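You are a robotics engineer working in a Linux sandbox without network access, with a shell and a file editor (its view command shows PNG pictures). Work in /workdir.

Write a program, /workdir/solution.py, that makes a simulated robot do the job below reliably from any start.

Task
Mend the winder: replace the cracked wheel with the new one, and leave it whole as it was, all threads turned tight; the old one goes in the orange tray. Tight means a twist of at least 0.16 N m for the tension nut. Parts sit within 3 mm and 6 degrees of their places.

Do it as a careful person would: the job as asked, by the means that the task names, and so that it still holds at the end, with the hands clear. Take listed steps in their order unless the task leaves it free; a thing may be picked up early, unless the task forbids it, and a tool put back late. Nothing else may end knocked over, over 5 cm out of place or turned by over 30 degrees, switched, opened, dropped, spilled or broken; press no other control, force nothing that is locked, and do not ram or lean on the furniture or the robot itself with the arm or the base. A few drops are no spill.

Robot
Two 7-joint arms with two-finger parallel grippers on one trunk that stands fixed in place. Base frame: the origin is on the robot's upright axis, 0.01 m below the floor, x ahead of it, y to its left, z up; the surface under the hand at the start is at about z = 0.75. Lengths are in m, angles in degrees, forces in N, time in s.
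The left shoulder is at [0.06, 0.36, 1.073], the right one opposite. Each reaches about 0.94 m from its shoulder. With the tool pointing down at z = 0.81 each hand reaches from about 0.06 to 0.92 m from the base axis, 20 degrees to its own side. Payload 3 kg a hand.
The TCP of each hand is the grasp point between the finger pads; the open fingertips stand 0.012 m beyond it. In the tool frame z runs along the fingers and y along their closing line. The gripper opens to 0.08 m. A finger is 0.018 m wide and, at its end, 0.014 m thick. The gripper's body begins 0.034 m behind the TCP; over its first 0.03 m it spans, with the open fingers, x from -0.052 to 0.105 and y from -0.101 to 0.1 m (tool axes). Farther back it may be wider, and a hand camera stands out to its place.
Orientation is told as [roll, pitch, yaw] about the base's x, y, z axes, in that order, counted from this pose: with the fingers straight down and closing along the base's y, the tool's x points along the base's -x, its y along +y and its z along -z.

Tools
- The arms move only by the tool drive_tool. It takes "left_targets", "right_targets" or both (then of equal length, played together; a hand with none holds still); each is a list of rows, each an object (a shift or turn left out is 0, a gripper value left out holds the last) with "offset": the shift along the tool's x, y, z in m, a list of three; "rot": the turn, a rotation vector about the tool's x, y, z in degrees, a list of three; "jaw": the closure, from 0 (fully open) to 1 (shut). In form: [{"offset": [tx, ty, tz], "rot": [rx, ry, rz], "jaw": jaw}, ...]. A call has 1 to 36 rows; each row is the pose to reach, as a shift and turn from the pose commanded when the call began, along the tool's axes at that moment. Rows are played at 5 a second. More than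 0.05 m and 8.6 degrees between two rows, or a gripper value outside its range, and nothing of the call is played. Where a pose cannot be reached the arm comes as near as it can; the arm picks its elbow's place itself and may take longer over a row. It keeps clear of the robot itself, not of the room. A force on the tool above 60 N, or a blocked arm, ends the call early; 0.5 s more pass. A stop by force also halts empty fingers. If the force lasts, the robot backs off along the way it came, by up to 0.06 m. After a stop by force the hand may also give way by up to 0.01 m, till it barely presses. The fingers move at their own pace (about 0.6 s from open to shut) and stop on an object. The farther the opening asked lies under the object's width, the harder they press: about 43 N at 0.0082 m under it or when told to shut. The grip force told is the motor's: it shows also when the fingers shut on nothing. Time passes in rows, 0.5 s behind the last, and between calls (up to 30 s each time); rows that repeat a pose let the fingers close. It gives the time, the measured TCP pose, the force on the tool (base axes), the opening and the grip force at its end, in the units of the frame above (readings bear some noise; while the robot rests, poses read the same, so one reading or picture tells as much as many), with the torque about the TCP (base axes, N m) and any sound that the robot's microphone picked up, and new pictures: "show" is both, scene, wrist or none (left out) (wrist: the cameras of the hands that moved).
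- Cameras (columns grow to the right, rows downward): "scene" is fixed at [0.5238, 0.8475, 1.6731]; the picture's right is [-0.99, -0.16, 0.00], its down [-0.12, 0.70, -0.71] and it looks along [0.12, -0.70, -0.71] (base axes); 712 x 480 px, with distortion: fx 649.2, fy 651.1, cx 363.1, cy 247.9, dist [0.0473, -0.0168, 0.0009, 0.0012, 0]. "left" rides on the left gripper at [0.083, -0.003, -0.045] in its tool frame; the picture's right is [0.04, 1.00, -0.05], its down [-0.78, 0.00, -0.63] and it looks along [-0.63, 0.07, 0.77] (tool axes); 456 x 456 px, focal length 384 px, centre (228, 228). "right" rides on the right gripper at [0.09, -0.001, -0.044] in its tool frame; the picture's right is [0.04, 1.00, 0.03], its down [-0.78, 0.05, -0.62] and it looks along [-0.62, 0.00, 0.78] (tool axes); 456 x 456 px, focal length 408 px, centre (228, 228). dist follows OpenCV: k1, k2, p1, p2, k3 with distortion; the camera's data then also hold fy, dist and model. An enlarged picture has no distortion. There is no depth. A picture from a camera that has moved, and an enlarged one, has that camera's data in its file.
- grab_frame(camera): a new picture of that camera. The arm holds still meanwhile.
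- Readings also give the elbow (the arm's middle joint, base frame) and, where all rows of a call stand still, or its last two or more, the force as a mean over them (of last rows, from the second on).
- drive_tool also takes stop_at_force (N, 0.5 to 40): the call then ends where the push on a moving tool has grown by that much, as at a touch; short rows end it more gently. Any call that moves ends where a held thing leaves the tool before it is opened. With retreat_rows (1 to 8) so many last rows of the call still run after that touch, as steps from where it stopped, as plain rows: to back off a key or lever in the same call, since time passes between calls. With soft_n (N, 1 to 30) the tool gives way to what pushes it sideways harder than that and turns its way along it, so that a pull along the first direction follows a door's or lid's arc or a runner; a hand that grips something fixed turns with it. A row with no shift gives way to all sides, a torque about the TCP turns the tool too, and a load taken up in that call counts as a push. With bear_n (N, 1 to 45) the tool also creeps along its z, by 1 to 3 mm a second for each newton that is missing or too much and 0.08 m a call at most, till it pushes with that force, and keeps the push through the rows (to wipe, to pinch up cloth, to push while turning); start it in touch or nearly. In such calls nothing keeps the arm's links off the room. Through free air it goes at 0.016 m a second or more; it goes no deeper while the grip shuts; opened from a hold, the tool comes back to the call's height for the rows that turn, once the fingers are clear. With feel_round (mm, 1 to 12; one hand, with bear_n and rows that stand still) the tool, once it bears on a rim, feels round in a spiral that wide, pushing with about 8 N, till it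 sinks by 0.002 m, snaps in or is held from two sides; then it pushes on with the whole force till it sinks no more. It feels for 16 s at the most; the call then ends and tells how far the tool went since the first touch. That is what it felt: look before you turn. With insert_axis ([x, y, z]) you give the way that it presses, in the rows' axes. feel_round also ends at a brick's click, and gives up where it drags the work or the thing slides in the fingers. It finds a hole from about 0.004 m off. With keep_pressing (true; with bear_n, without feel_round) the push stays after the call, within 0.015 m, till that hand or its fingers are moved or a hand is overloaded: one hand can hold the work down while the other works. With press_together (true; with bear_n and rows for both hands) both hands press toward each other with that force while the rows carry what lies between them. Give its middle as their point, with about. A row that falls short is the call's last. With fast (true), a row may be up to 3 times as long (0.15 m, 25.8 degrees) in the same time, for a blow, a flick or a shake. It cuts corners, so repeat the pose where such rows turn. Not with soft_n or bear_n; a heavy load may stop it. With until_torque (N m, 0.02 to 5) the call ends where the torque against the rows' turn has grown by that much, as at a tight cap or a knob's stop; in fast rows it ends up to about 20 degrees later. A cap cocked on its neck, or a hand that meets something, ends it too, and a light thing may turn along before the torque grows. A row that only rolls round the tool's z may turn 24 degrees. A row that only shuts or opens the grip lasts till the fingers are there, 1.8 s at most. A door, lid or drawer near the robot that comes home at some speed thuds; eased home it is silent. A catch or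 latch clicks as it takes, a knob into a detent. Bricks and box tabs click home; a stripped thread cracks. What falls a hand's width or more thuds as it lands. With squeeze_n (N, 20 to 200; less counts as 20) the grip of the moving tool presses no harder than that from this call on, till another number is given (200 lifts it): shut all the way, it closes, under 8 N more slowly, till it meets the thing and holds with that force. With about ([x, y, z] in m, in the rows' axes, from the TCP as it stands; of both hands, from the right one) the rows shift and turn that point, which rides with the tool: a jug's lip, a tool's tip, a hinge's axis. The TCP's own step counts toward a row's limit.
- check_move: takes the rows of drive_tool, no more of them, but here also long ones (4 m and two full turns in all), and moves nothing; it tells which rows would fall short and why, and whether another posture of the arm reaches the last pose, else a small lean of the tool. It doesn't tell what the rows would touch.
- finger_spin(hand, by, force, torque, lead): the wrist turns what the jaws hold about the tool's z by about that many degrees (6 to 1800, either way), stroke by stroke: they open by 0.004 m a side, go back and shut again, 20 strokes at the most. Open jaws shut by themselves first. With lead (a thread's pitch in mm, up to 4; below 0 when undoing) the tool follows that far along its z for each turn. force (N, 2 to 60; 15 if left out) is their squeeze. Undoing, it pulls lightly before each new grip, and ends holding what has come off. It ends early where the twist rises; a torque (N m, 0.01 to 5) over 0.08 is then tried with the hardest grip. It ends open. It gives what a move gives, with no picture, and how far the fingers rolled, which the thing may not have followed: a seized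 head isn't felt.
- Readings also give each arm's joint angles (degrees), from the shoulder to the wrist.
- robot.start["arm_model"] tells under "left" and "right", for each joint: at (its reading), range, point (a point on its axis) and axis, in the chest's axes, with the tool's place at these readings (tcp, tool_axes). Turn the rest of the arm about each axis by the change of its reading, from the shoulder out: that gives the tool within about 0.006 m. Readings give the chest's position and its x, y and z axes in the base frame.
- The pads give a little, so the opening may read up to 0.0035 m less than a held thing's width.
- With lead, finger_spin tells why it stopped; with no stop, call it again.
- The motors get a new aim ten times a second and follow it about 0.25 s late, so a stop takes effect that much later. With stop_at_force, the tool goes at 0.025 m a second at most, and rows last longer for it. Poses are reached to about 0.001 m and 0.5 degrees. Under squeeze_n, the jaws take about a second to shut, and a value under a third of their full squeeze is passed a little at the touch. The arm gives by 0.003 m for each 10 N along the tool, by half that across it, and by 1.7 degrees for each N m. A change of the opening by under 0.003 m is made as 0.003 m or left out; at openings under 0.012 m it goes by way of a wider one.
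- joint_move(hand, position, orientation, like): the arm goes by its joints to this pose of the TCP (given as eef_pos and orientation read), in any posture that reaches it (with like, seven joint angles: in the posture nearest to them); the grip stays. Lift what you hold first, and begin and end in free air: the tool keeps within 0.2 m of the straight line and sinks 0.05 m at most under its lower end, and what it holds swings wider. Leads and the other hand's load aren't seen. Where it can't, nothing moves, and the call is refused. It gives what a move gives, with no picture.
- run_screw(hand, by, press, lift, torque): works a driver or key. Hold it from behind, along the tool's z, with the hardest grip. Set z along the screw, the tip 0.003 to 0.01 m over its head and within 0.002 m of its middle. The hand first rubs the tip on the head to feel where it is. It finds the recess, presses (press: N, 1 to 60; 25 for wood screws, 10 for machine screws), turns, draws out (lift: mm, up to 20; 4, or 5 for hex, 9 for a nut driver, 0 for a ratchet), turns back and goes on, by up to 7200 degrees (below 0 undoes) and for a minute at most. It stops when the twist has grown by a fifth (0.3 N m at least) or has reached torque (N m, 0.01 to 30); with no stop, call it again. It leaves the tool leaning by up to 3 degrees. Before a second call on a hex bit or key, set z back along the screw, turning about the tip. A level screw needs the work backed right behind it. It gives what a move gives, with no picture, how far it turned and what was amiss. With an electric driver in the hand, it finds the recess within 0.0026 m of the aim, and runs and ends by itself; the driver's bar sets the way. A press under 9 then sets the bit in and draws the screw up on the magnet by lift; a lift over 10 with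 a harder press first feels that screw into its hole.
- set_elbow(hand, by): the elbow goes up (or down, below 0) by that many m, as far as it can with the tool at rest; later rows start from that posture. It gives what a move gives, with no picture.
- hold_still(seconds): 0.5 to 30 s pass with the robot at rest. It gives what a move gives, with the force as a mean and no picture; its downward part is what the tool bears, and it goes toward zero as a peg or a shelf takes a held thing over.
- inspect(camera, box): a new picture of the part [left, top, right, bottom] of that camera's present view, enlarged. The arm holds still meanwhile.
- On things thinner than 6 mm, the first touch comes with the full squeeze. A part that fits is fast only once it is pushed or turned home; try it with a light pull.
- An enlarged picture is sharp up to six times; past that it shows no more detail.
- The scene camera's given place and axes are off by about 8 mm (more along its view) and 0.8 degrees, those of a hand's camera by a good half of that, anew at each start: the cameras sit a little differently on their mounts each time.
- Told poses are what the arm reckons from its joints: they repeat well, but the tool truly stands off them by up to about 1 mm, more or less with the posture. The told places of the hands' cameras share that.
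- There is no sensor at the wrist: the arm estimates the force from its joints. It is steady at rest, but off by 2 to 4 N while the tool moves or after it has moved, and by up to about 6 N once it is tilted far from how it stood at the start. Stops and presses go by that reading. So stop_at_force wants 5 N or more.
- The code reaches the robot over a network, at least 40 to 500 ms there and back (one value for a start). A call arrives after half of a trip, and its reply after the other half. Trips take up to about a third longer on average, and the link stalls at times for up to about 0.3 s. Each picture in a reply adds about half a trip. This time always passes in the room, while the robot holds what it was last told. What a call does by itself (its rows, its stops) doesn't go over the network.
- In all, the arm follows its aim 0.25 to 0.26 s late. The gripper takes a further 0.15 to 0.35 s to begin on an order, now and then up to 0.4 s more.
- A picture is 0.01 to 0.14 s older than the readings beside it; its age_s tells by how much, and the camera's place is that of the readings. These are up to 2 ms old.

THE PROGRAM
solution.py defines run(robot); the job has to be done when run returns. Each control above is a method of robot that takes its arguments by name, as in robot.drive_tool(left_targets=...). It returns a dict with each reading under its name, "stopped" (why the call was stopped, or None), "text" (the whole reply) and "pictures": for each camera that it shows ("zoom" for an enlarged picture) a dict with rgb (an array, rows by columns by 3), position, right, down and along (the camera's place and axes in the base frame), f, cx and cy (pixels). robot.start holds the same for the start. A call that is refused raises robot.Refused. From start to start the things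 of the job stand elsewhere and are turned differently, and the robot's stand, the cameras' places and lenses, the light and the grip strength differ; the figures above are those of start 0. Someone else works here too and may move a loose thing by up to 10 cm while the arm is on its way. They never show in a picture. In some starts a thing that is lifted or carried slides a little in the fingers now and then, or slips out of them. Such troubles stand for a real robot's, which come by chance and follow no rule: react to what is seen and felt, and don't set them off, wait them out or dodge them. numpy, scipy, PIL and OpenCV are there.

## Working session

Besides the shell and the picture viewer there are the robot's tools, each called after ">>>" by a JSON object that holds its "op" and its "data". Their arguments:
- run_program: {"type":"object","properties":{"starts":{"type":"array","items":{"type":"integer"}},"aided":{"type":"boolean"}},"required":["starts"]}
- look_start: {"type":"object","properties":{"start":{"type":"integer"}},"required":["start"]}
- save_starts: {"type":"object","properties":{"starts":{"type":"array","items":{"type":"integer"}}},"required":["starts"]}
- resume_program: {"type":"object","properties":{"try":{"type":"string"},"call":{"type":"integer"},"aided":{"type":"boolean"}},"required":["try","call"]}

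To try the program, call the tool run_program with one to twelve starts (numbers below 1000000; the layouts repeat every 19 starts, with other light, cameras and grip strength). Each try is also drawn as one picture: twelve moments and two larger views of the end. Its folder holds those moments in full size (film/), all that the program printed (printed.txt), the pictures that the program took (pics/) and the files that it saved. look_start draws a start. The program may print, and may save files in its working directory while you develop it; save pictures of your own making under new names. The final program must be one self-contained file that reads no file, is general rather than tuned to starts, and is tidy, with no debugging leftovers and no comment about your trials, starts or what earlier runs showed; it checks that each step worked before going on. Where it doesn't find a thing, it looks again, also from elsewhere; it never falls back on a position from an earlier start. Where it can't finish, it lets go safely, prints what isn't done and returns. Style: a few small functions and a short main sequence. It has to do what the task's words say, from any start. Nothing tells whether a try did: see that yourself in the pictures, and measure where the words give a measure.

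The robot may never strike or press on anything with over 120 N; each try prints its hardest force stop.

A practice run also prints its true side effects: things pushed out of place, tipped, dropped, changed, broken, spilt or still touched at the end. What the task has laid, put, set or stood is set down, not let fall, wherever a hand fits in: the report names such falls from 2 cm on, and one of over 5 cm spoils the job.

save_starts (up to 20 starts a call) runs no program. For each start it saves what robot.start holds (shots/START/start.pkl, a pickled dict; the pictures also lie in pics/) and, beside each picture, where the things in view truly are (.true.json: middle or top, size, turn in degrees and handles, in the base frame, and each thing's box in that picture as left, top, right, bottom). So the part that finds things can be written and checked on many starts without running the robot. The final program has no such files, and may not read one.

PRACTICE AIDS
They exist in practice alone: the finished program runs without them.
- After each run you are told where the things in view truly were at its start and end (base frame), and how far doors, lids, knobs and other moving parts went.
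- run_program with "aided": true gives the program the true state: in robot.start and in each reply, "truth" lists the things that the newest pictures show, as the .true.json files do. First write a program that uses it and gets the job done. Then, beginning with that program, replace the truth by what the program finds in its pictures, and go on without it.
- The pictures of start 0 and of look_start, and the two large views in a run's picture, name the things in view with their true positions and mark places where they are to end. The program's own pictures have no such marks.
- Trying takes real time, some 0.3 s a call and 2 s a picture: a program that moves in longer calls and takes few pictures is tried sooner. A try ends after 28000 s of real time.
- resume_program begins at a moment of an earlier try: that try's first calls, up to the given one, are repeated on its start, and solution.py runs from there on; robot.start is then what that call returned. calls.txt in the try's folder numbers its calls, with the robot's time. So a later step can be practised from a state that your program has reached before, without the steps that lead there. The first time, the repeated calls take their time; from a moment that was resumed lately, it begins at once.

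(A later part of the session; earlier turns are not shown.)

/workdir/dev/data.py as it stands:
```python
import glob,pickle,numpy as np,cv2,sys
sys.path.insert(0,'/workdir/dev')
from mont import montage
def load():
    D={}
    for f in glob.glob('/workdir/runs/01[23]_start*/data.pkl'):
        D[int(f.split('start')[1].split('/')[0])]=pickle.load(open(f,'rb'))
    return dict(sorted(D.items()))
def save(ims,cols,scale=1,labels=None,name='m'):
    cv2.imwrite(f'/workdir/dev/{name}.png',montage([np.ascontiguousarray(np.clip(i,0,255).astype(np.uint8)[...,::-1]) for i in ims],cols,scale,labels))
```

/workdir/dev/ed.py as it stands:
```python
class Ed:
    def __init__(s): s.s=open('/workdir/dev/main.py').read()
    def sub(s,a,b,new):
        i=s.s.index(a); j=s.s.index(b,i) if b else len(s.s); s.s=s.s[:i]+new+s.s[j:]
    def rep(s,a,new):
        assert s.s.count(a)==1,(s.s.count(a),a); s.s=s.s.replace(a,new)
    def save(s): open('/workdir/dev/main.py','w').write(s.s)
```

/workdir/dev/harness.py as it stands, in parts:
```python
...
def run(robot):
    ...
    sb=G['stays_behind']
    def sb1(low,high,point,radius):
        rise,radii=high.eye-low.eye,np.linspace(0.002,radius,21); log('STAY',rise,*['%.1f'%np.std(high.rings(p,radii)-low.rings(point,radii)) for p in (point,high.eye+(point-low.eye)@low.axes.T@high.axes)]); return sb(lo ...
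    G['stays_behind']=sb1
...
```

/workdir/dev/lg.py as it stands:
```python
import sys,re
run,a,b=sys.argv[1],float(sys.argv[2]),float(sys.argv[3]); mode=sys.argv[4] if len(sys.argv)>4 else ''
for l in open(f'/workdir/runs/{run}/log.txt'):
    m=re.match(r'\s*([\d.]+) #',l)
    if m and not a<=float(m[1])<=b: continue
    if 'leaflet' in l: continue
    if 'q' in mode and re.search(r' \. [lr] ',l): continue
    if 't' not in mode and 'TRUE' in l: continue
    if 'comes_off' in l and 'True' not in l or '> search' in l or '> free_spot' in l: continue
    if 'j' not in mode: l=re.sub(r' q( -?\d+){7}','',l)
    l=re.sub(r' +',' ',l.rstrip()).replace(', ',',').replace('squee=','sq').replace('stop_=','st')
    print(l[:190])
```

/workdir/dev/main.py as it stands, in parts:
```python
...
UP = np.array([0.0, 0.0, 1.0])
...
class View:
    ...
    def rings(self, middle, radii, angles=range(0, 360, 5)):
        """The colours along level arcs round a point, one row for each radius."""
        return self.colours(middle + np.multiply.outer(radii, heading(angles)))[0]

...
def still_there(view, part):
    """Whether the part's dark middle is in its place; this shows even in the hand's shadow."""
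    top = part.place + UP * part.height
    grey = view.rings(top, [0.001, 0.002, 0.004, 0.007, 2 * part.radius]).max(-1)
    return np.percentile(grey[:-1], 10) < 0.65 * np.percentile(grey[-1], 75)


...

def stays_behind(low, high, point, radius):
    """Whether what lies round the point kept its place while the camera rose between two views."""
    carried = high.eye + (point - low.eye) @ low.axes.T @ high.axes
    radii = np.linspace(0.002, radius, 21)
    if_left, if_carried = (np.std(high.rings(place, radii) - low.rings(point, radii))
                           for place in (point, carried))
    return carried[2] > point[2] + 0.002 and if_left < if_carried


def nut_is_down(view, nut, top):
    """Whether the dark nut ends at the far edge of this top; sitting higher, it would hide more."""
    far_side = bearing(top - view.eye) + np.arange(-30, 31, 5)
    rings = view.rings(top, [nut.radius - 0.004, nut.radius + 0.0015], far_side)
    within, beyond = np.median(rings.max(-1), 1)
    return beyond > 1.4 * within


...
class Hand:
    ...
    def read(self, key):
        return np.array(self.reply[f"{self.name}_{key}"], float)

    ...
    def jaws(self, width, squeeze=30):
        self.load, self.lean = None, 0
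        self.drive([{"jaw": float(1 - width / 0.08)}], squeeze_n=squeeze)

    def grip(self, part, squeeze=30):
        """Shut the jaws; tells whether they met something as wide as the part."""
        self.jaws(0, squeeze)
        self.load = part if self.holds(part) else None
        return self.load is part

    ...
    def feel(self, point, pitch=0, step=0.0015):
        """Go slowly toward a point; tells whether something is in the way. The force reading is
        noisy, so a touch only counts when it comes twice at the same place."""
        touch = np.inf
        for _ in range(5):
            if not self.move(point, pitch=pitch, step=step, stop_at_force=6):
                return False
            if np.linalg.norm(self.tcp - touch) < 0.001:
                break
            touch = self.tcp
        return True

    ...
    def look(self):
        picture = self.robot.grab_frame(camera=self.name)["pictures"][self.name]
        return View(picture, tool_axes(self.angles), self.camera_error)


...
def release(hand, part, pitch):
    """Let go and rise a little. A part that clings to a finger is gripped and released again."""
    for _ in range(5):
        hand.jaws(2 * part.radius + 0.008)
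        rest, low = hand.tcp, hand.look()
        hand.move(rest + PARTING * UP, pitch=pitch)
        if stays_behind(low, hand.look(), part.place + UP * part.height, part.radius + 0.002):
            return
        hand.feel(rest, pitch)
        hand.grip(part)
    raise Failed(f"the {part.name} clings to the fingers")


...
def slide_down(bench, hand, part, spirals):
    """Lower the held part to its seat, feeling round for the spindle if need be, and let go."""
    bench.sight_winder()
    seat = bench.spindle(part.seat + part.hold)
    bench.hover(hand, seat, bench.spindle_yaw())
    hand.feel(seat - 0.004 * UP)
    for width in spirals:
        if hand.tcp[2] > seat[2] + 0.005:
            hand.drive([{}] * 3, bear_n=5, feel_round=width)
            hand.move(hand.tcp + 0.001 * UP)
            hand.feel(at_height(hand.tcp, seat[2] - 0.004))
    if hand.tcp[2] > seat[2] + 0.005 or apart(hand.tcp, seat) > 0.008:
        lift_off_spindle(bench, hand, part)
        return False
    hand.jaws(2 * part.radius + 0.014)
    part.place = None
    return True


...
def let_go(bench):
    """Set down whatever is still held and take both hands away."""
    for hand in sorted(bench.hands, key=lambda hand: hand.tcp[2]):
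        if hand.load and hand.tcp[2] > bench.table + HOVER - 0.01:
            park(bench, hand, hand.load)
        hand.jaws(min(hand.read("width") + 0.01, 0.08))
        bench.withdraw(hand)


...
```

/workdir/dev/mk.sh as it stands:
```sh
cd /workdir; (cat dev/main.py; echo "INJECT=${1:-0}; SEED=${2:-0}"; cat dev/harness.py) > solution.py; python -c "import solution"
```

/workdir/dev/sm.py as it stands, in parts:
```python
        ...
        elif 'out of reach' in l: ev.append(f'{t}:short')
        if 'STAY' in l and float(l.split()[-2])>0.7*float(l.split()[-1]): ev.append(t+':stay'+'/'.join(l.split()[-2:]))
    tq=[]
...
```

```bash
cd /workdir && cat > /tmp/e.py <<'EOF'
import sys,re; sys.path.insert(0,'/workdir/dev')
from ed import Ed
e=Ed()
e.s=re.sub(r'\.jaws\(2 \* (\w+)\.radius \+ 0\.014\)',r'.open_for(\1)',e.s)
e.s=re.sub(r'\.jaws\(2 \* (\w+)\.radius \+ ([\d.]+)\)',r'.open_for(\1, \2)',e.s)
e.rep('''    def grip(self, part, squeeze=30):''','''    def open_for(self, part, gap=0.014):
        """Open this much wider than the part, or than whatever else the jaws press on."""
        pressed = self.read("width") if self.read("finger_force") > 5 else 0
        self.jaws(max(2 * part.radius, pressed) + gap)

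    def grip(self, part, squeeze=30):''')
e.rep('''[{"jaw": float(1 - width / 0.08)}]''','''[{"jaw": float(max(1 - width / 0.08, 0))}]''')
e.rep('''hand.jaws(min(hand.read("width") + 0.01, 0.08))''','''hand.jaws(hand.read("width") + 0.01)''')
e.sub('def stays_behind(','def nut_is_down(','''def stays_behind(low, high, point, radius, bias=1):
    """Whether what lies round the point kept its place while the camera rose between two views:
    it did, unless having come along fits the pictures `bias` times better."""
    carried = high.eye + (point - low.eye) @ low.axes.T @ high.axes
    radii = np.linspace(0.002, radius, 21)
    if_left, if_carried = (np.std(high.rings(place, radii) - low.rings(point, radii))
                           for place in (point, carried))
    return carried[2] > point[2] + 0.002 and if_left < bias * if_carried


''')
e.rep('''    for _ in range(5):
        hand.open_for(part, 0.008)''','''    top = part.place + UP * part.height
    for _ in range(5):
        hand.open_for(part, 0.008)''')
e.rep('''hand.look(), part.place + UP * part.height, part.radius + 0.002):''','''hand.look(), top, part.radius + 0.002, bias=2):''')
e.rep('''hand.feel(seat - 0.004 * UP)''','''hand.feel(seat - 0.008 * UP)''')
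e.rep('''seat[2] - 0.004))''','''seat[2] - 0.008))''')
e.save()
s=open('/workdir/dev/harness.py').read()
s=s.replace('def sb1(low,high,point,radius):','def sb1(low,high,point,radius,bias=1):').replace('return sb(low,high,point,radius)','return sb(low,high,point,radius,bias)')
open('/workdir/dev/harness.py','w').write(s)
s=open('/workdir/dev/sm.py').read().replace('>0.7*float','>1.2*float'); open('/workdir/dev/sm.py','w').write(s)
EOF
python /tmp/e.py; grep -n "open_for\|jaws(" dev/main.py | wc -l; python dev/lg.py 035_start121 325 390 | cut -c1-170
```

```text
20
325.2 #196 . l 1 sq30 0.7162 0.0656 h0.0188 [0.0,-0.1,80.5] F [-0.2,0.3,-2.1] Mz 0.03 w 0.0364 28.7
327.2 #197 . l 7 0.7163 0.0652 h0.1454 [0.0,-0.1,80.5] F [-0.4,-0.9,-2.0] Mz -0.15 w 0.0364 28.5
327.2 #197 < pick_up left
327.2 #197 > slide_down left wheel[0.716 0.065 0.7419]
328.7 #198 . l 5 0.6295 0.1838 h0.2049 [0.1,-0.1,55.6] F [0.1,-0.2,-1.3] Mz 0.05 w 0.0364 28.2
328.7 #199 < search ([0.6465 0.2081 0.7868] 55.64 [0.0899 0.1898])
330.1 #200 . l 3 0.6471 0.2079 h0.1444 [0.1,-0.1,55.6] F [0.0,0.1,-1.5] Mz 0.07 w 0.0364 28.4
334.8 #201 . l 36 st6 0.6467 0.2079 h0.1175 [0.1,-0.1,55.6] F [-0.3,-1.6,0.3] Mz 0.22 w 0.0364 28.2 TOUCH
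336.1 #202 . l 36 st6 0.6466 0.2082 h0.1171 [0.1,-0.1,55.6] F [-0.2,-1.4,0.2] Mz 0.19 w 0.0364 28.5 TOUCH
343.1 #203 . l 3 bear_=5 feel_=4 0.6466 0.2087 h0.0697 [0.1,-0.1,55.6] F [-1.2,-0.7,-0.5] Mz 0.22 w 0.0364 28.5 the left tool went since the first touch: [-0.0001,0.0003,
344.1 #204 . l 2 0.6466 0.2086 h0.0707 [0.1,-0.1,55.6] F [-0.9,-0.6,-1.3] Mz 0.06 w 0.0364 28.3
345.4 #205 . l 5 st6 0.6468 0.2085 h0.0696 [0.1,-0.1,55.6] F [-0.8,-0.4,-1.2] Mz 0.17 w 0.0364 28.1 TOUCH
346.6 #206 . l 4 st6 0.6467 0.2086 h0.0696 [0.0,-0.1,55.5] F [-0.9,-0.4,-1.2] Mz 0.12 w 0.0364 28.0 TOUCH
347.8 #207 . l 1 sq30 0.6467 0.2085 h0.0695 [0.0,-0.1,55.5] F [-0.6,-0.6,-1.1] Mz 0.11 w 0.0516 0.0
347.8 #207 < slide_down True
347.8 #207 < bring None
347.8 #207 > bring disc[0.636 0.05 0.7419] fit
347.8 #207 > pick_up disc[0.636 0.05 0.7419] left
349.4 #208 . l 5 0.6467 0.2090 h0.1455 [-0.3,0.3,55.5] F [-0.6,-1.2,-2.0] Mz 0.11 w 0.0516 0.0
351.1 #209 . l 5 0.6359 0.0503 h0.1441 [-0.1,-0.2,46.7] F [-0.1,-0.3,-1.1] Mz 0.08 w 0.0516 0.0
352.0 #210 . l 1 sq30 0.6358 0.0503 h0.1442 [-0.1,-0.2,46.7] F [-0.3,-0.3,-1.0] Mz 0.07 w 0.0464 0.0
352.0 #211 < search ([0.6355 0.0497 0.7499] 0.0159 0.9837 light 1)
353.2 #212 . l 2 0.6357 0.0495 h0.1453 [-0.1,-0.2,46.7] F [-0.6,-0.5,-1.5] Mz -0.01 w 0.0436 0.2
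354.8 #213 . l 5 0.6347 0.0502 h0.0679 [0.3,0.0,46.7] F [-0.7,-1.3,-1.6] Mz 0.12 w 0.0436 0.0
359.5 #215 . l 20 st6 0.6361 0.0488 h0.0138 [0.1,0.5,46.7] F [0.4,-1.0,-1.5] Mz 0.18 w 0.0436 0.2
361.0 #216 . l 1 sq30 0.6359 0.0487 h0.0138 [0.1,0.4,46.7] F [0.0,-1.0,-1.6] Mz 0.2 w 0.0308 27.7
363.0 #217 . l 7 0.6353 0.0488 h0.1450 [-0.1,0.4,46.7] F [0.5,-0.9,-1.9] Mz -0.04 w 0.0304 28.3
363.0 #217 < pick_up left
363.0 #217 > slide_down left disc[0.6355 0.0497 0.7419]
364.7 #218 . l 5 0.6288 0.1835 h0.2052 [-0.1,0.0,55.8] F [-1.0,-0.9,-2.4] Mz 0.07 w 0.0304 28.6
364.7 #219 < search ([0.6462 0.2082 0.7868] 55.61 [0.0899 0.1897])
366.0 #220 . l 3 0.6467 0.2083 h0.1448 [-0.1,0.0,55.7] F [-0.4,-0.1,-1.7] Mz 0.04 w 0.0304 27.3
371.6 #221 . l 36 st6 0.6464 0.2082 h0.1120 [-0.1,0.0,55.8] F [-0.4,-0.1,-1.4] Mz 0.2 w 0.0304 27.7 TOUCH
372.9 #222 . l 27 st6 0.6463 0.2083 h0.1118 [-0.1,0.0,55.8] F [-0.5,-0.1,-1.2] Mz 0.17 w 0.0304 28.2 TOUCH
378.5 #223 . l 3 bear_=5 feel_=4 0.6457 0.2089 h0.0775 [0.1,0.1,55.7] F [0.0,-0.8,-1.2] Mz 0.24 w 0.0304 27.5 the left tool went since the first touch: [-0.0008,0.0007,-0
379.4 #224 . l 2 0.6455 0.2090 h0.0784 [0.1,0.1,55.7] F [0.1,-0.8,-1.7] Mz 0.1 w 0.0304 27.5
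380.9 #225 . l 5 st6 0.6456 0.2089 h0.0774 [0.1,0.1,55.7] F [-0.3,0.0,-1.1] Mz 0.01 w 0.0304 27.4 TOUCH
382.3 #226 . l 4 st6 0.6456 0.2089 h0.0774 [0.1,0.1,55.7] F [-0.5,-0.1,-1.5] Mz 0.01 w 0.0304 27.7 TOUCH
383.4 #227 . l 1 sq30 0.6456 0.2090 h0.0774 [0.1,0.1,55.7] F [-0.4,-0.2,-1.5] Mz 0.01 w 0.0456 0.0
383.4 #227 < slide_down True
383.4 #227 < bring None
383.4 #227 > bring spring[0.724 0.354 0.7419] fit_spring
383.4 #227 > pick_up spring[0.724 0.354 0.7419] left
384.9 #228 . l 4 0.6458 0.2088 h0.1452 [0.1,0.0,55.7] F [-0.5,0.0,-1.1] Mz -0.15 w 0.0456 0.1
387.1 #229 . l 7 0.7241 0.3545 h0.1448 [-0.2,-0.1,14.5] F [-1.3,0.3,-2.7] Mz 0.02 w 0.0456 0.1
389.4 #230 . l 1 sq30 0.7240 0.3545 h0.1449 [-0.2,-0.1,14.5] F [-1.4,0.4,-2.7] Mz 0.02 w 0.0276 0.1
389.4 #231 < search ([0.7233 0.3531 0.7599] 160 (0.02082 0.02625))
```

View /workdir/runs/035_start113/film.png

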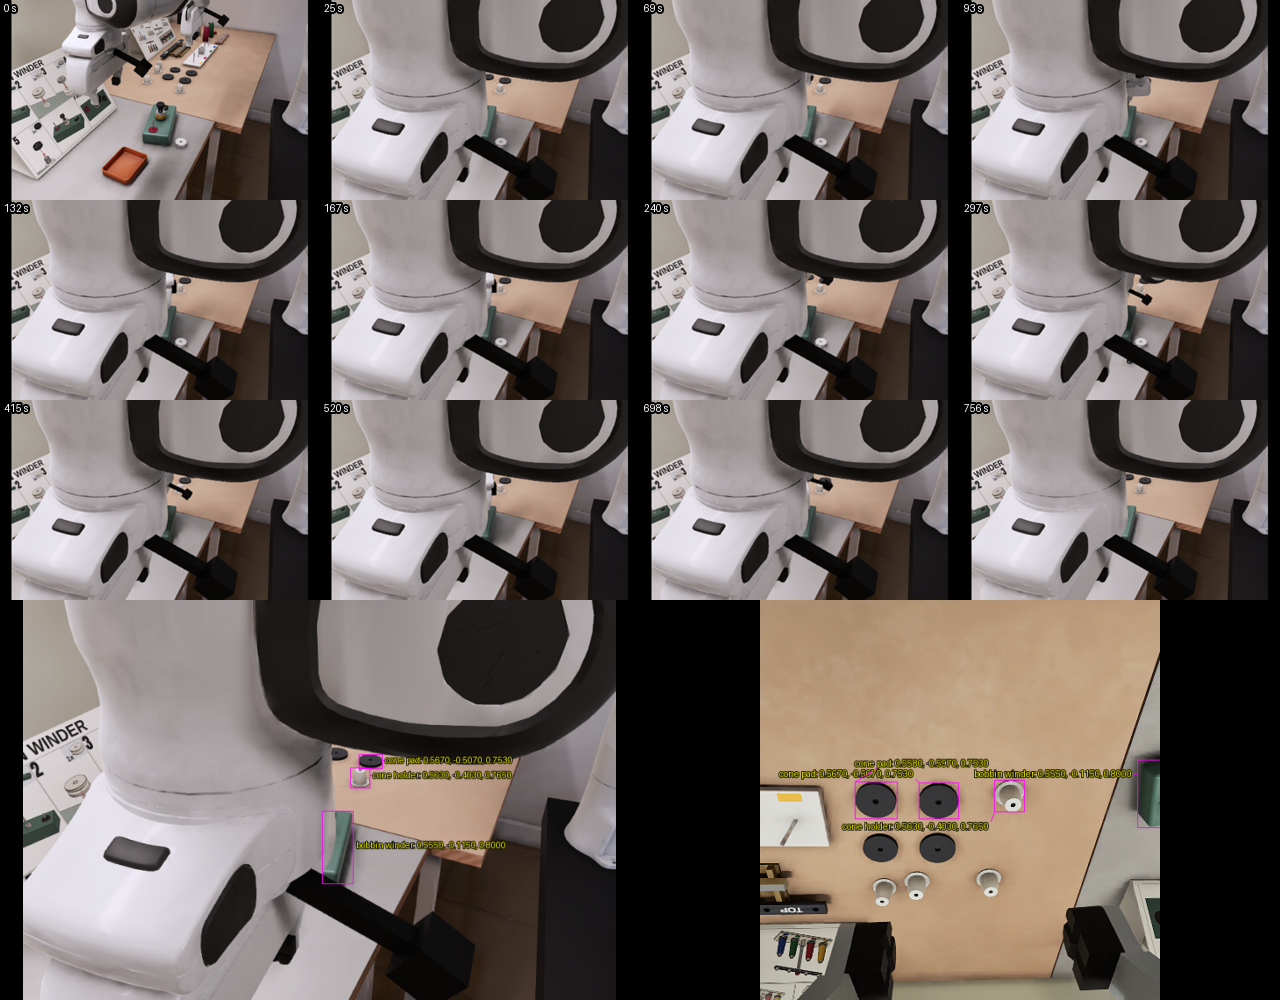

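```bash
cd /workdir && sh dev/mk.sh && cp dev/main.py dev/main_036.py && cat > dev/last.py <<'EOF'
"""last picture of each run of a batch"""
import sys; sys.path.insert(0,'/workdir/dev')
from pv import *
from data import save
D=sorted(glob.glob(f'/workdir/runs/{sys.argv[1]}_start*'))
if len(sys.argv)>2: D=[d for d in D if d.split('start')[1] in sys.argv[2:]]
P=[max(glob.glob(d+'/pics/*.png'),key=lambda p:int(os.path.basename(p).split('_')[0])) for d in D]
save([np.array(Image.open(p).convert('RGB')) for p in P],min(4,len(P)),.7 if len(P)>3 else 1,[d.split('/')[-1] for d in D])
EOF
```

```text
(no output)
```

>>> {"op": "run_program", "data": {"starts": [124,125,126,127,128,129,130,131,132,133,134,135]}}

```text
start 124: the program ran to its end; ended at 828 s after 392 calls; force stops 0; side effects: none; picture: runs/036_start124/film.png
truly, at the start (base frame, m): bobbin winder middle [0.772, -0.077, 0.793], turned -110.0 degrees; new wheel middle [0.774, -0.247, 0.746], turned 125.0 degrees; pressure disc middle [0.772, -0.077, 0.812], turned -110.0 degrees; tension spring middle [0.772, -0.077, 0.826], turned -110.0 degrees; tension nut middle [0.772, -0.077, 0.844], turned -110.0 degrees; cracked wheel middle [0.772, -0.077, 0.801], turned -110.0 degrees; orange tray top [0.744, 0.141, 0.743], turned -71.0 degrees; binding nut middle [0.674, 0.33, 0.762], turned -120.0 degrees; orange tray middle [0.744, 0.141, 0.751], turned -71.0 degrees; binding strip middle [0.779, 0.27, 0.759], turned -120.0 degrees; card rest middle [0.753, 0.337, 0.747], turned -120.0 degrees; cream cotton swatch middle [0.719, 0.409, 0.756], turned -120.0 degrees; purple lining swatch middle [0.856, 0.331, 0.756], turned -120.0 degrees
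truly, at the end (base frame, m): bobbin winder middle [0.774, -0.076, 0.793], turned -110.0 degrees; new wheel middle [0.775, -0.076, 0.801], turned 16.0 degrees; pressure disc middle [0.775, -0.076, 0.812], turned -109.0 degrees; tension spring middle [0.775, -0.076, 0.826], turned -113.0 degrees; tension nut middle [0.774, -0.076, 0.844], turned -178.0 degrees; cracked wheel middle [0.749, 0.139, 0.75], turned -39.0 degrees; orange tray top [0.744, 0.141, 0.743], turned -71.0 degrees

start 125: the program ran to its end; ended at 907 s after 467 calls; force stops 0; side effects: none; picture: runs/036_start125/film.png
truly, at the start (base frame, m): bobbin winder middle [0.723, -0.009, 0.781], turned -93.0 degrees; new wheel middle [0.845, 0.081, 0.737], turned 155.0 degrees; pressure disc middle [0.723, -0.009, 0.799], turned -93.0 degrees; tension spring middle [0.723, -0.009, 0.812], turned -93.0 degrees; tension nut middle [0.723, -0.009, 0.829], turned -93.0 degrees; cracked wheel middle [0.723, -0.009, 0.788], turned -93.0 degrees; orange tray top [0.766, 0.177, 0.734], turned -81.0 degrees; binding nut middle [0.718, 0.357, 0.753], turned -123.0 degrees; orange tray middle [0.766, 0.177, 0.742], turned -81.0 degrees; binding strip middle [0.815, 0.293, 0.75], turned -123.0 degrees; cream cotton swatch middle [0.769, 0.433, 0.748], turned -123.0 degrees; card rest middle [0.796, 0.36, 0.738], turned -123.0 degrees
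truly, at the end (base frame, m): bobbin winder middle [0.724, -0.008, 0.781], turned -93.0 degrees; new wheel middle [0.724, -0.008, 0.788], turned -179.0 degrees; pressure disc middle [0.724, -0.008, 0.799], turned -87.0 degrees; tension spring middle [0.723, -0.008, 0.812], turned -73.0 degrees; tension nut middle [0.724, -0.008, 0.829], turned -79.0 degrees; cracked wheel middle [0.77, 0.174, 0.741], turned -114.0 degrees; orange tray top [0.766, 0.177, 0.734], turned -81.0 degrees

start 126: the program ran to its end; ended at 788 s after 366 calls; force stops 0; side effects: none; picture: runs/036_start126/film.png
truly, at the start (base frame, m): bobbin winder middle [0.677, -0.276, 0.795], turned -74.0 degrees; new wheel middle [0.621, -0.498, 0.751], turned -136.0 degrees; pressure disc middle [0.677, -0.276, 0.813], turned -74.0 degrees; tension spring middle [0.677, -0.276, 0.826], turned -74.0 degrees; tension nut middle [0.677, -0.276, 0.843], turned -74.0 degrees; cracked wheel middle [0.677, -0.276, 0.802], turned -74.0 degrees; orange tray top [0.666, -0.041, 0.748], turned -87.0 degrees; orange tray middle [0.666, -0.041, 0.756], turned -87.0 degrees; binding nut middle [0.697, 0.127, 0.767], turned -100.0 degrees; cream cotton swatch middle [0.713, 0.217, 0.762], turned -100.0 degrees; card rest middle [0.773, 0.16, 0.752], turned -100.0 degrees; binding strip middle [0.823, 0.105, 0.765], turned -100.0 degrees
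truly, at the end (base frame, m): bobbin winder middle [0.677, -0.274, 0.795], turned -73.0 degrees; new wheel middle [0.677, -0.274, 0.802], turned -110.0 degrees; pressure disc middle [0.678, -0.274, 0.813], turned -74.0 degrees; tension spring middle [0.677, -0.275, 0.826], turned -75.0 degrees; tension nut middle [0.677, -0.274, 0.843], turned -105.0 degrees; cracked wheel middle [0.67, -0.039, 0.754], turned -87.0 degrees; orange tray top [0.666, -0.041, 0.748], turned -87.0 degrees

start 127: the program ran to its end; ended at 887 s after 412 calls; force stops 0; side effects: none; picture: runs/036_start127/film.png
truly, at the start (base frame, m): bobbin winder middle [0.734, 0.078, 0.802], turned -122.0 degrees; new wheel middle [0.728, -0.102, 0.755], turned 180.0 degrees; pressure disc middle [0.734, 0.078, 0.821], turned -122.0 degrees; tension spring middle [0.734, 0.078, 0.835], turned -122.0 degrees; tension nut middle [0.734, 0.078, 0.854], turned -122.0 degrees; cracked wheel middle [0.734, 0.078, 0.81], turned -122.0 degrees; orange tray top [0.574, 0.15, 0.752], turned -167.0 degrees; orange tray middle [0.574, 0.15, 0.761], turned -167.0 degrees; cone holder middle [0.592, -0.351, 0.765], turned -59.0 degrees; cone holder middle [0.739, -0.401, 0.765], turned -96.0 degrees; binding nut middle [0.698, 0.471, 0.77], turned -94.0 degrees; cone pad middle [0.548, -0.466, 0.752], turned -105.0 degrees; binding strip middle [0.809, 0.464, 0.768], turned -94.0 degrees; card rest middle [0.761, 0.511, 0.756], turned -94.0 degrees; cream cotton swatch middle [0.704, 0.56, 0.765], turned -94.0 degrees
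truly, at the end (base frame, m): bobbin winder middle [0.735, 0.077, 0.802], turned -119.0 degrees; new wheel middle [0.736, 0.076, 0.81], turned 166.0 degrees; pressure disc middle [0.736, 0.077, 0.821], turned -114.0 degrees; tension spring middle [0.736, 0.076, 0.835], turned -124.0 degrees; tension nut middle [0.735, 0.077, 0.854], turned -42.0 degrees; cracked wheel middle [0.576, 0.146, 0.759], turned -123.0 degrees; orange tray top [0.573, 0.148, 0.752], turned -167.0 degrees; cone pad middle [0.525, -0.553, 0.752], turned -105.0 degrees; cone pad middle [0.548, -0.466, 0.752], turned -105.0 degrees; cone holder middle [0.592, -0.351, 0.765], turned -59.0 degrees; cone pad middle [0.635, -0.489, 0.752], turned -105.0 degrees

start 128: the program ran to its end; ended at 816 s after 413 calls; force stops 0; side effects: none; picture: runs/036_start128/film.png
truly, at the start (base frame, m): bobbin winder middle [0.703, 0.151, 0.799], turned -114.0 degrees; new wheel middle [0.597, 0.002, 0.753], turned -11.0 degrees; pressure disc middle [0.703, 0.151, 0.818], turned -114.0 degrees; tension spring middle [0.703, 0.151, 0.832], turned -114.0 degrees; tension nut middle [0.703, 0.151, 0.85], turned -114.0 degrees; cracked wheel middle [0.703, 0.151, 0.807], turned -114.0 degrees; orange tray top [0.581, 0.376, 0.75], turned -70.0 degrees; orange tray middle [0.581, 0.376, 0.759], turned -70.0 degrees; cone holder middle [0.781, -0.324, 0.763], turned -59.0 degrees; binding nut middle [0.54, 0.57, 0.769], turned -121.0 degrees; binding strip middle [0.643, 0.507, 0.766], turned -121.0 degrees
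truly, at the end (base frame, m): bobbin winder middle [0.703, 0.15, 0.799], turned -114.0 degrees; new wheel middle [0.703, 0.15, 0.807], turned -81.0 degrees; pressure disc middle [0.703, 0.151, 0.818], turned -114.0 degrees; tension spring middle [0.703, 0.15, 0.832], turned -100.0 degrees; tension nut middle [0.703, 0.15, 0.85], turned 34.0 degrees; cracked wheel middle [0.585, 0.376, 0.757], turned -83.0 degrees; orange tray top [0.581, 0.376, 0.75], turned -70.0 degrees; binding nut middle [0.54, 0.57, 0.769], turned -121.0 degrees; orange tray middle [0.581, 0.376, 0.759], turned -70.0 degrees; cream cotton swatch middle [0.584, 0.641, 0.763], turned -121.0 degrees; binding strip middle [0.643, 0.507, 0.766], turned -121.0 degrees; card rest middle [0.618, 0.571, 0.754], turned -121.0 degrees

start 129: the program ran to its end; ended at 829 s after 451 calls; force stops 0; side effects: none; picture: runs/036_start129/film.png
truly, at the start (base frame, m): bobbin winder middle [0.702, 0.011, 0.801], turned -81.0 degrees; new wheel middle [0.724, -0.228, 0.755], turned 31.0 degrees; pressure disc middle [0.702, 0.011, 0.82], turned -81.0 degrees; tension spring middle [0.702, 0.011, 0.834], turned -81.0 degrees; tension nut middle [0.702, 0.011, 0.852], turned -81.0 degrees; cracked wheel middle [0.702, 0.011, 0.809], turned -81.0 degrees; orange tray top [0.692, 0.235, 0.752], turned -97.0 degrees; binding nut middle [0.646, 0.364, 0.77], turned -56.0 degrees; orange tray middle [0.692, 0.235, 0.76], turned -97.0 degrees; cream cotton swatch middle [0.592, 0.444, 0.764], turned -56.0 degrees; card rest middle [0.671, 0.439, 0.755], turned -56.0 degrees; binding strip middle [0.741, 0.43, 0.767], turned -56.0 degrees; cone holder middle [0.796, -0.464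, 0.765], turned -95.0 degrees
truly, at the end (base frame, m): bobbin winder middle [0.705, 0.011, 0.801], turned -82.0 degrees; new wheel middle [0.705, 0.012, 0.809], turned -21.0 degrees; pressure disc middle [0.705, 0.012, 0.82], turned -70.0 degrees; tension spring middle [0.705, 0.011, 0.834], turned -83.0 degrees; tension nut middle [0.705, 0.011, 0.852], turned -6.0 degrees; cracked wheel middle [0.696, 0.234, 0.759], turned -117.0 degrees; orange tray top [0.692, 0.235, 0.752], turned -97.0 degrees; cream cotton swatch middle [0.592, 0.444, 0.764], turned -56.0 degrees

start 130: the program ran to its end; ended at 937 s after 449 calls; force stops 0; side effects: none; picture: runs/036_start130/film.png
truly, at the start (base frame, m): bobbin winder middle [0.555, -0.003, 0.786], turned -54.0 degrees; new wheel middle [0.73, -0.199, 0.741], turned 94.0 degrees; pressure disc middle [0.555, -0.003, 0.805], turned -54.0 degrees; tension spring middle [0.555, -0.003, 0.819], turned -54.0 degrees; tension nut middle [0.555, -0.003, 0.836], turned -54.0 degrees; cracked wheel middle [0.555, -0.003, 0.794], turned -54.0 degrees; orange tray top [0.561, 0.184, 0.738], turned -81.0 degrees; orange tray middle [0.561, 0.184, 0.746], turned -81.0 degrees; binding nut middle [0.504, 0.418, 0.757], turned -82.0 degrees; binding strip middle [0.624, 0.436, 0.754], turned -82.0 degrees; card rest middle [0.563, 0.47, 0.742], turned -82.0 degrees; cream cotton swatch middle [0.492, 0.502, 0.752], turned -82.0 degrees; leaflet middle [0.883, -0.021, 0.86], turned -92.0 degrees; cone holder middle [0.818, -0.462, 0.752], turned -71.0 degrees
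truly, at the end (base frame, m): bobbin winder middle [0.554, -0.002, 0.786], turned -54.0 degrees; new wheel middle [0.554, -0.002, 0.794], turned -152.0 degrees; pressure disc middle [0.554, -0.001, 0.805], turned -3.0 degrees; tension spring middle [0.554, -0.001, 0.819], turned -41.0 degrees; tension nut middle [0.554, -0.002, 0.836], turned -93.0 degrees; cracked wheel middle [0.565, 0.181, 0.744], turned 140.0 degrees; orange tray top [0.561, 0.184, 0.738], turned -81.0 degrees; cream cotton swatch middle [0.492, 0.502, 0.752], turned -82.0 degrees; binding nut middle [0.504, 0.418, 0.757], turned -82.0 degrees; card rest middle [0.563, 0.47, 0.742], turned -82.0 degrees; binding strip middle [0.624, 0.436, 0.754], turned -82.0 degrees

start 131: the program ran to its end; ended at 792 s after 395 calls; force stops 0; side effects: none; picture: runs/036_start131/film.png
truly, at the start (base frame, m): bobbin winder middle [0.767, -0.038, 0.794], turned -83.0 degrees; new wheel middle [0.78, -0.175, 0.751], turned -114.0 degrees; pressure disc middle [0.767, -0.038, 0.812], turned -83.0 degrees; tension spring middle [0.767, -0.038, 0.825], turned -83.0 degrees; tension nut middle [0.767, -0.038, 0.842], turned -83.0 degrees; cracked wheel middle [0.767, -0.038, 0.801], turned -83.0 degrees; orange tray top [0.751, 0.156, 0.748], turned -84.0 degrees; orange tray middle [0.751, 0.156, 0.758], turned -84.0 degrees; binding nut middle [0.736, 0.332, 0.766], turned -83.0 degrees; cream cotton swatch middle [0.726, 0.419, 0.761], turned -83.0 degrees; card rest middle [0.794, 0.383, 0.752], turned -83.0 degrees
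truly, at the end (base frame, m): bobbin winder middle [0.77, -0.036, 0.794], turned -85.0 degrees; new wheel middle [0.77, -0.037, 0.801], turned 170.0 degrees; pressure disc middle [0.77, -0.037, 0.812], turned -84.0 degrees; tension spring middle [0.769, -0.037, 0.825], turned -82.0 degrees; tension nut middle [0.77, -0.036, 0.842], turned -123.0 degrees; cracked wheel middle [0.755, 0.154, 0.755], turned -101.0 degrees; orange tray top [0.752, 0.156, 0.749], turned -84.0 degrees

start 132: the program ran to its end; ended at 778 s after 439 calls; force stops 0; side effects: none; picture: runs/036_start132/film.png
truly, at the start (base frame, m): bobbin winder middle [0.554, -0.115, 0.8], turned -81.0 degrees; new wheel middle [0.458, -0.052, 0.755], turned 40.0 degrees; pressure disc middle [0.554, -0.115, 0.818], turned -81.0 degrees; tension spring middle [0.554, -0.115, 0.831], turned -81.0 degrees; tension nut middle [0.554, -0.115, 0.848], turned -81.0 degrees; cracked wheel middle [0.554, -0.115, 0.807], turned -81.0 degrees; orange tray top [0.586, 0.111, 0.753], turned -98.0 degrees; cone holder middle [0.564, -0.402, 0.765], turned -132.0 degrees; orange tray middle [0.586, 0.111, 0.762], turned -98.0 degrees; cone pad middle [0.567, -0.507, 0.753], turned -95.0 degrees; cone holder middle [0.735, -0.433, 0.765], turned -96.0 degrees
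truly, at the end (base frame, m): bobbin winder middle [0.554, -0.115, 0.8], turned -81.0 degrees; new wheel middle [0.554, -0.114, 0.807], turned 21.0 degrees; pressure disc middle [0.554, -0.115, 0.818], turned -68.0 degrees; tension spring middle [0.553, -0.115, 0.831], turned -83.0 degrees; tension nut middle [0.554, -0.115, 0.848], turned -38.0 degrees; cracked wheel middle [0.591, 0.115, 0.759], turned -89.0 degrees; orange tray top [0.586, 0.111, 0.753], turned -98.0 degrees; binding nut middle [0.593, 0.492, 0.773], turned -103.0 degrees; cone holder middle [0.564, -0.402, 0.765], turned -132.0 degrees; cone pad middle [0.567, -0.507, 0.753], turned -95.0 degrees; cone pad middle [0.559, -0.596, 0.753], turned -95.0 degrees; cream cotton swatch middle [0.613, 0.574, 0.768], turned -103.0 degrees

start 133: the program ran to its end; ended at 859 s after 415 calls; force stops 0; side effects: none; picture: runs/036_start133/film.png
truly, at the start (base frame, m): bobbin winder middle [0.659, -0.044, 0.796], turned -59.0 degrees; new wheel middle [0.712, -0.176, 0.756], turned -62.0 degrees; pressure disc middle [0.659, -0.044, 0.813], turned -59.0 degrees; tension spring middle [0.659, -0.044, 0.825], turned -59.0 degrees; tension nut middle [0.659, -0.044, 0.841], turned -59.0 degrees; cracked wheel middle [0.659, -0.044, 0.803], turned -59.0 degrees; orange tray top [0.67, 0.192, 0.754], turned -114.0 degrees; cone holder middle [0.64, -0.536, 0.766], turned -71.0 degrees; orange tray middle [0.67, 0.192, 0.762], turned -114.0 degrees; cone holder middle [0.752, -0.513, 0.766], turned -81.0 degrees; cone pad middle [0.634, -0.609, 0.754], turned -98.0 degrees
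truly, at the end (base frame, m): bobbin winder middle [0.662, -0.04, 0.796], turned -56.0 degrees; new wheel middle [0.663, -0.04, 0.803], turned -165.0 degrees; pressure disc middle [0.662, -0.04, 0.813], turned -60.0 degrees; tension spring middle [0.661, -0.04, 0.825], turned -61.0 degrees; tension nut middle [0.662, -0.04, 0.841], turned -107.0 degrees; cracked wheel middle [0.674, 0.192, 0.76], turned -46.0 degrees; orange tray top [0.671, 0.191, 0.754], turned -114.0 degrees; cone holder middle [0.64, -0.536, 0.766], turned -71.0 degrees

start 134: the program ran to its end; ended at 861 s after 513 calls; force stops 0; side effects: none; picture: runs/036_start134/film.png
truly, at the start (base frame, m): bobbin winder middle [0.738, -0.065, 0.792], turned -110.0 degrees; new wheel middle [0.505, 0.0, 0.75], turned -137.0 degrees; pressure disc middle [0.738, -0.065, 0.809], turned -110.0 degrees; tension spring middle [0.738, -0.065, 0.822], turned -111.0 degrees; tension nut middle [0.738, -0.065, 0.838], turned -110.0 degrees; cracked wheel middle [0.738, -0.065, 0.799], turned -110.0 degrees; orange tray top [0.59, 0.22, 0.748], turned -86.0 degrees; orange tray middle [0.59, 0.22, 0.757], turned -86.0 degrees; binding strip middle [0.613, 0.384, 0.765], turned -122.0 degrees; card rest middle [0.589, 0.453, 0.752], turned -122.0 degrees; purple lining swatch middle [0.693, 0.44, 0.763], turned -122.0 degrees; cream cotton swatch middle [0.556, 0.527, 0.763], turned -122.0 degrees; cone holder middle [0.744, -0.432, 0.76], turned -113.0 degrees
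truly, at the end (base frame, m): bobbin winder middle [0.738, -0.065, 0.792], turned -111.0 degrees; new wheel middle [0.738, -0.065, 0.799], turned 160.0 degrees; pressure disc middle [0.738, -0.065, 0.809], turned -106.0 degrees; tension spring middle [0.739, -0.065, 0.822], turned -157.0 degrees; tension nut middle [0.738, -0.065, 0.838], turned -60.0 degrees; cracked wheel middle [0.593, 0.225, 0.754], turned -37.0 degrees; orange tray top [0.59, 0.221, 0.748], turned -86.0 degrees; binding nut middle [0.507, 0.451, 0.768], turned -122.0 degrees; cream cotton swatch middle [0.556, 0.527, 0.763], turned -122.0 degrees; card rest middle [0.589, 0.453, 0.752], turned -122.0 degrees; binding strip middle [0.613, 0.384, 0.765], turned -122.0 degrees

start 135: the program ran to its end; ended at 641 s after 349 calls; force stops 0; side effects: none; picture: runs/036_start135/film.png
truly, at the start (base frame, m): bobbin winder middle [0.763, 0.165, 0.801], turned -86.0 degrees; new wheel middle [0.812, -0.033, 0.754], turned -18.0 degrees; pressure disc middle [0.763, 0.165, 0.819], turned -86.0 degrees; tension spring middle [0.763, 0.165, 0.833], turned -86.0 degrees; tension nut middle [0.763, 0.165, 0.851], turned -86.0 degrees; cracked wheel middle [0.763, 0.165, 0.808], turned -86.0 degrees; orange tray top [0.687, 0.377, 0.751], turned -96.0 degrees; orange tray middle [0.687, 0.377, 0.76], turned -96.0 degrees; binding strip middle [0.724, 0.57, 0.768], turned -88.0 degrees; card rest middle [0.672, 0.611, 0.756], turned -88.0 degrees
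truly, at the end (base frame, m): bobbin winder middle [0.763, 0.164, 0.801], turned -86.0 degrees; new wheel middle [0.763, 0.164, 0.808], turned 14.0 degrees; pressure disc middle [0.763, 0.164, 0.819], turned -75.0 degrees; tension spring middle [0.763, 0.165, 0.833], turned -92.0 degrees; tension nut middle [0.763, 0.164, 0.851], turned 54.0 degrees; cracked wheel middle [0.691, 0.377, 0.758], turned -69.0 degrees; orange tray top [0.689, 0.377, 0.751], turned -96.0 degrees
```

```bash
cd /workdir && python dev/sm.py 036 | sed 's/[0-9.]*:tightenX//g' | cut -c1-330
```

```text
036_start124 827.7 #392  END cpu 11 picks 6 dyaw [] tq 0.08 0.37 0.33 0.62 | 
036_start125 907.4 #467  END cpu 12 picks 7 dyaw [] tq -0.32 -0.26 0.0 0.37 |    
036_start126 787.9 #366  END cpu 11 picks 4 dyaw [] tq 0.2 0.27 0.44 0.53 | 290.8:Slipped@take_off  
036_start127 886.4 #412  END cpu 12 picks 8 dyaw [] tq 0.15 0.21 0.34 0.77 |  
036_start128 815.6 #413  END cpu 10 picks 4 dyaw [] tq 0.24 0.28 0.43 0.56 |    
036_start129 828.7 #451  END cpu 12 picks 6 dyaw [] tq 0.06 0.27 0.23 0.26 | 210.8:stay15.4/12.7     
036_start130 937.1 #449  END cpu 13 picks 9 dyaw [] tq 0.04 0.14 0.22 0.43 | 304.0:Slipped@set_down 500.2:spiral   
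036_start131 791.6 #395  END cpu 12 picks 8 dyaw [] tq 0.11 0.05 0.31 0.56 | 434.3:spiral 
036_start132 777.7 #439  END cpu 11 picks 5 dyaw [] tq 0.32 0.32 0.39 0.34 | 246.2:stay14.6/11.8 359.4:Slipped@pick_up     
036_start133 858.9 #415  END cpu 11 picks 6 dyaw [] tq 0.32 0.38 0.34 0.53 | 262.8:stay39.4/23.1 450.9:spiral   
036_start134 860.8 #513  END cpu 11 picks 6 dyaw [] tq 0.3 0.46 0.53 0.59 | 257.4:stay71.4/48.3 273.9:Slipped@take_off        
036_start135 641.1 #349  END cpu 11 picks 6 dyaw [] tq 0.19 0.27 0.36 0.47 | 309.1:Slipped@set_down 334.1:Slipped@slide_down 
```

```bash
cd /workdir && sed -i 's/bias=2)/bias=2.5)/' dev/main.py && python - <<'EOF'
import ast,re,collections
s=open('dev/main.py').read(); t=ast.parse(s)
words=collections.Counter(re.findall(r'\w+',s))
for n in ast.walk(t):
    if isinstance(n,(ast.FunctionDef,ast.ClassDef)):
        if words[n.name]<2: print('unused',n.name)
        if isinstance(n,ast.FunctionDef):
            if n.end_lineno-n.lineno>24: print('long',n.name,n.end_lineno-n.lineno+1)
            used={x.id for x in ast.walk(n) if isinstance(x,ast.Name) and isinstance(x.ctx,ast.Load)}
            st={x.id for x in ast.walk(n) if isinstance(x,ast.Name) and isinstance(x.ctx,ast.Store)}|{a.arg for a in n.args.args}
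            if st-used-{'_','self'}: print('unused local',n.name,st-used-{'_','self'})
for n in t.body:
    if isinstance(n,ast.Assign):
        for x in ast.walk(n.targets[0]):
            if isinstance(x,ast.Name) and words[x.id]<2: print('unused const',x.id)
EOF
awk 'length>100' dev/main.py; grep -ho "heard: .*" runs/03*/log.txt | sort | uniq -c; grep -n "open(\|print\|truth" dev/main.py; sed -n '/^def release/,/^def turn_over/p' dev/main.py
```

```text
long pick_up 32
long bring 30
unused run
      1 heard: thud stopped in row 15 (left hand): the held thing left the tool; the commanded pose is now the measured one
      1 heard: thud stopped in row 20 (right hand): the held thing left the tool; the commanded pose is now the measured one
      1 heard: thud stopped in row 32 (left hand): the held thing left the tool; the commanded pose is now the measured one
      1 heard: thud, thud
      1 heard: thud, thud, thud
1116:        print(f"Stopped: {trouble}. Not done: {', '.join(step[0] for step in steps)}.")
1120:        print(f"The hands could not be cleared: {trouble}")
def release(hand, part, pitch):
    """Let go and rise a little. A part that clings to a finger is gripped and released again."""
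    top = part.place + UP * part.height
    for _ in range(5):
        hand.open_for(part, 0.008)
        rest, low = hand.tcp, hand.look()
        hand.move(rest + PARTING * UP, pitch=pitch)
        if stays_behind(low, hand.look(), top, part.radius + 0.002, bias=2.5):
            return
        hand.feel(rest, pitch)
        hand.grip(part)
    raise Failed(f"the {part.name} clings to the fingers")


def set_down(bench, hand, part, place, grip):
    """Lower the part until it rests, and let go; tells whether it rested where it should."""
    tcp = place + UP * part.hold
    bench.hover(hand, place, grip.yaw, grip.pitch)
    hand.move(tcp + 0.03 * UP, grip.yaw, grip.pitch, step=0.02)
    hand.feel(tcp - 0.01 * UP, grip.pitch)
    if hand.tcp[2] > tcp[2] + 0.007:
        return False
    part.place = place
    release(hand, part, grip.pitch)
    return True


def park(bench, hand, part, taker=None):
    """Set the part on bare table, from where `taker` can pick it up."""
    for _ in range(3):
        spot, grip = bench.free_spot(part, hand, [(0, hand.lean)], taker or hand)
        if set_down(bench, hand, part, spot, grip):
            return True
        bench.room = np.minimum(bench.room, apart(bench.cells, spot))
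    raise Failed(f"the {part.name} cannot be set down")


def stand_up(bench, hand, spring):
    """Tell by a second grip across the first whether the spring lies on its side. If it does,
    take it by its waist with the hand leaning one way and set it down leaning the other."""
    spot, grip = bench.free_spot(spring, hand, RIGHTING, hand)
    waist = hand.read("width")
    if not set_down(bench, hand, spring, spot, grip):
        return
    hand.open_for(spring, 0.02)
    hand.twist(hand.turn + 90)
    hand.feel(hand.tcp - PARTING * UP)
    if not hand.grip(spring):
        raise Slipped
    across = hand.read("width")
    spring.tumbled = abs(across - waist) > 0.001 or across > 2 * spring.radius + 0.001
    hand.open_for(spring, 0.012)
    if spring.tumbled and across > waist:
        hand.feel(spot + 0.04 * UP, step=0.005)
        hand.move(spot + 0.04 * UP, grip.yaw, LEAN_BACK)
        hand.feel(spot + 0.017 * UP, LEAN_BACK)
        if not hand.grip(spring):
            raise Slipped
        set_down(bench, hand, spring, spot, grip._replace(pitch=LEAN_AHEAD))


def turn_over(bench, hand, part):
```

```bash
cd /workdir && sh dev/mk.sh 1 5
```

```text
(no output)
```

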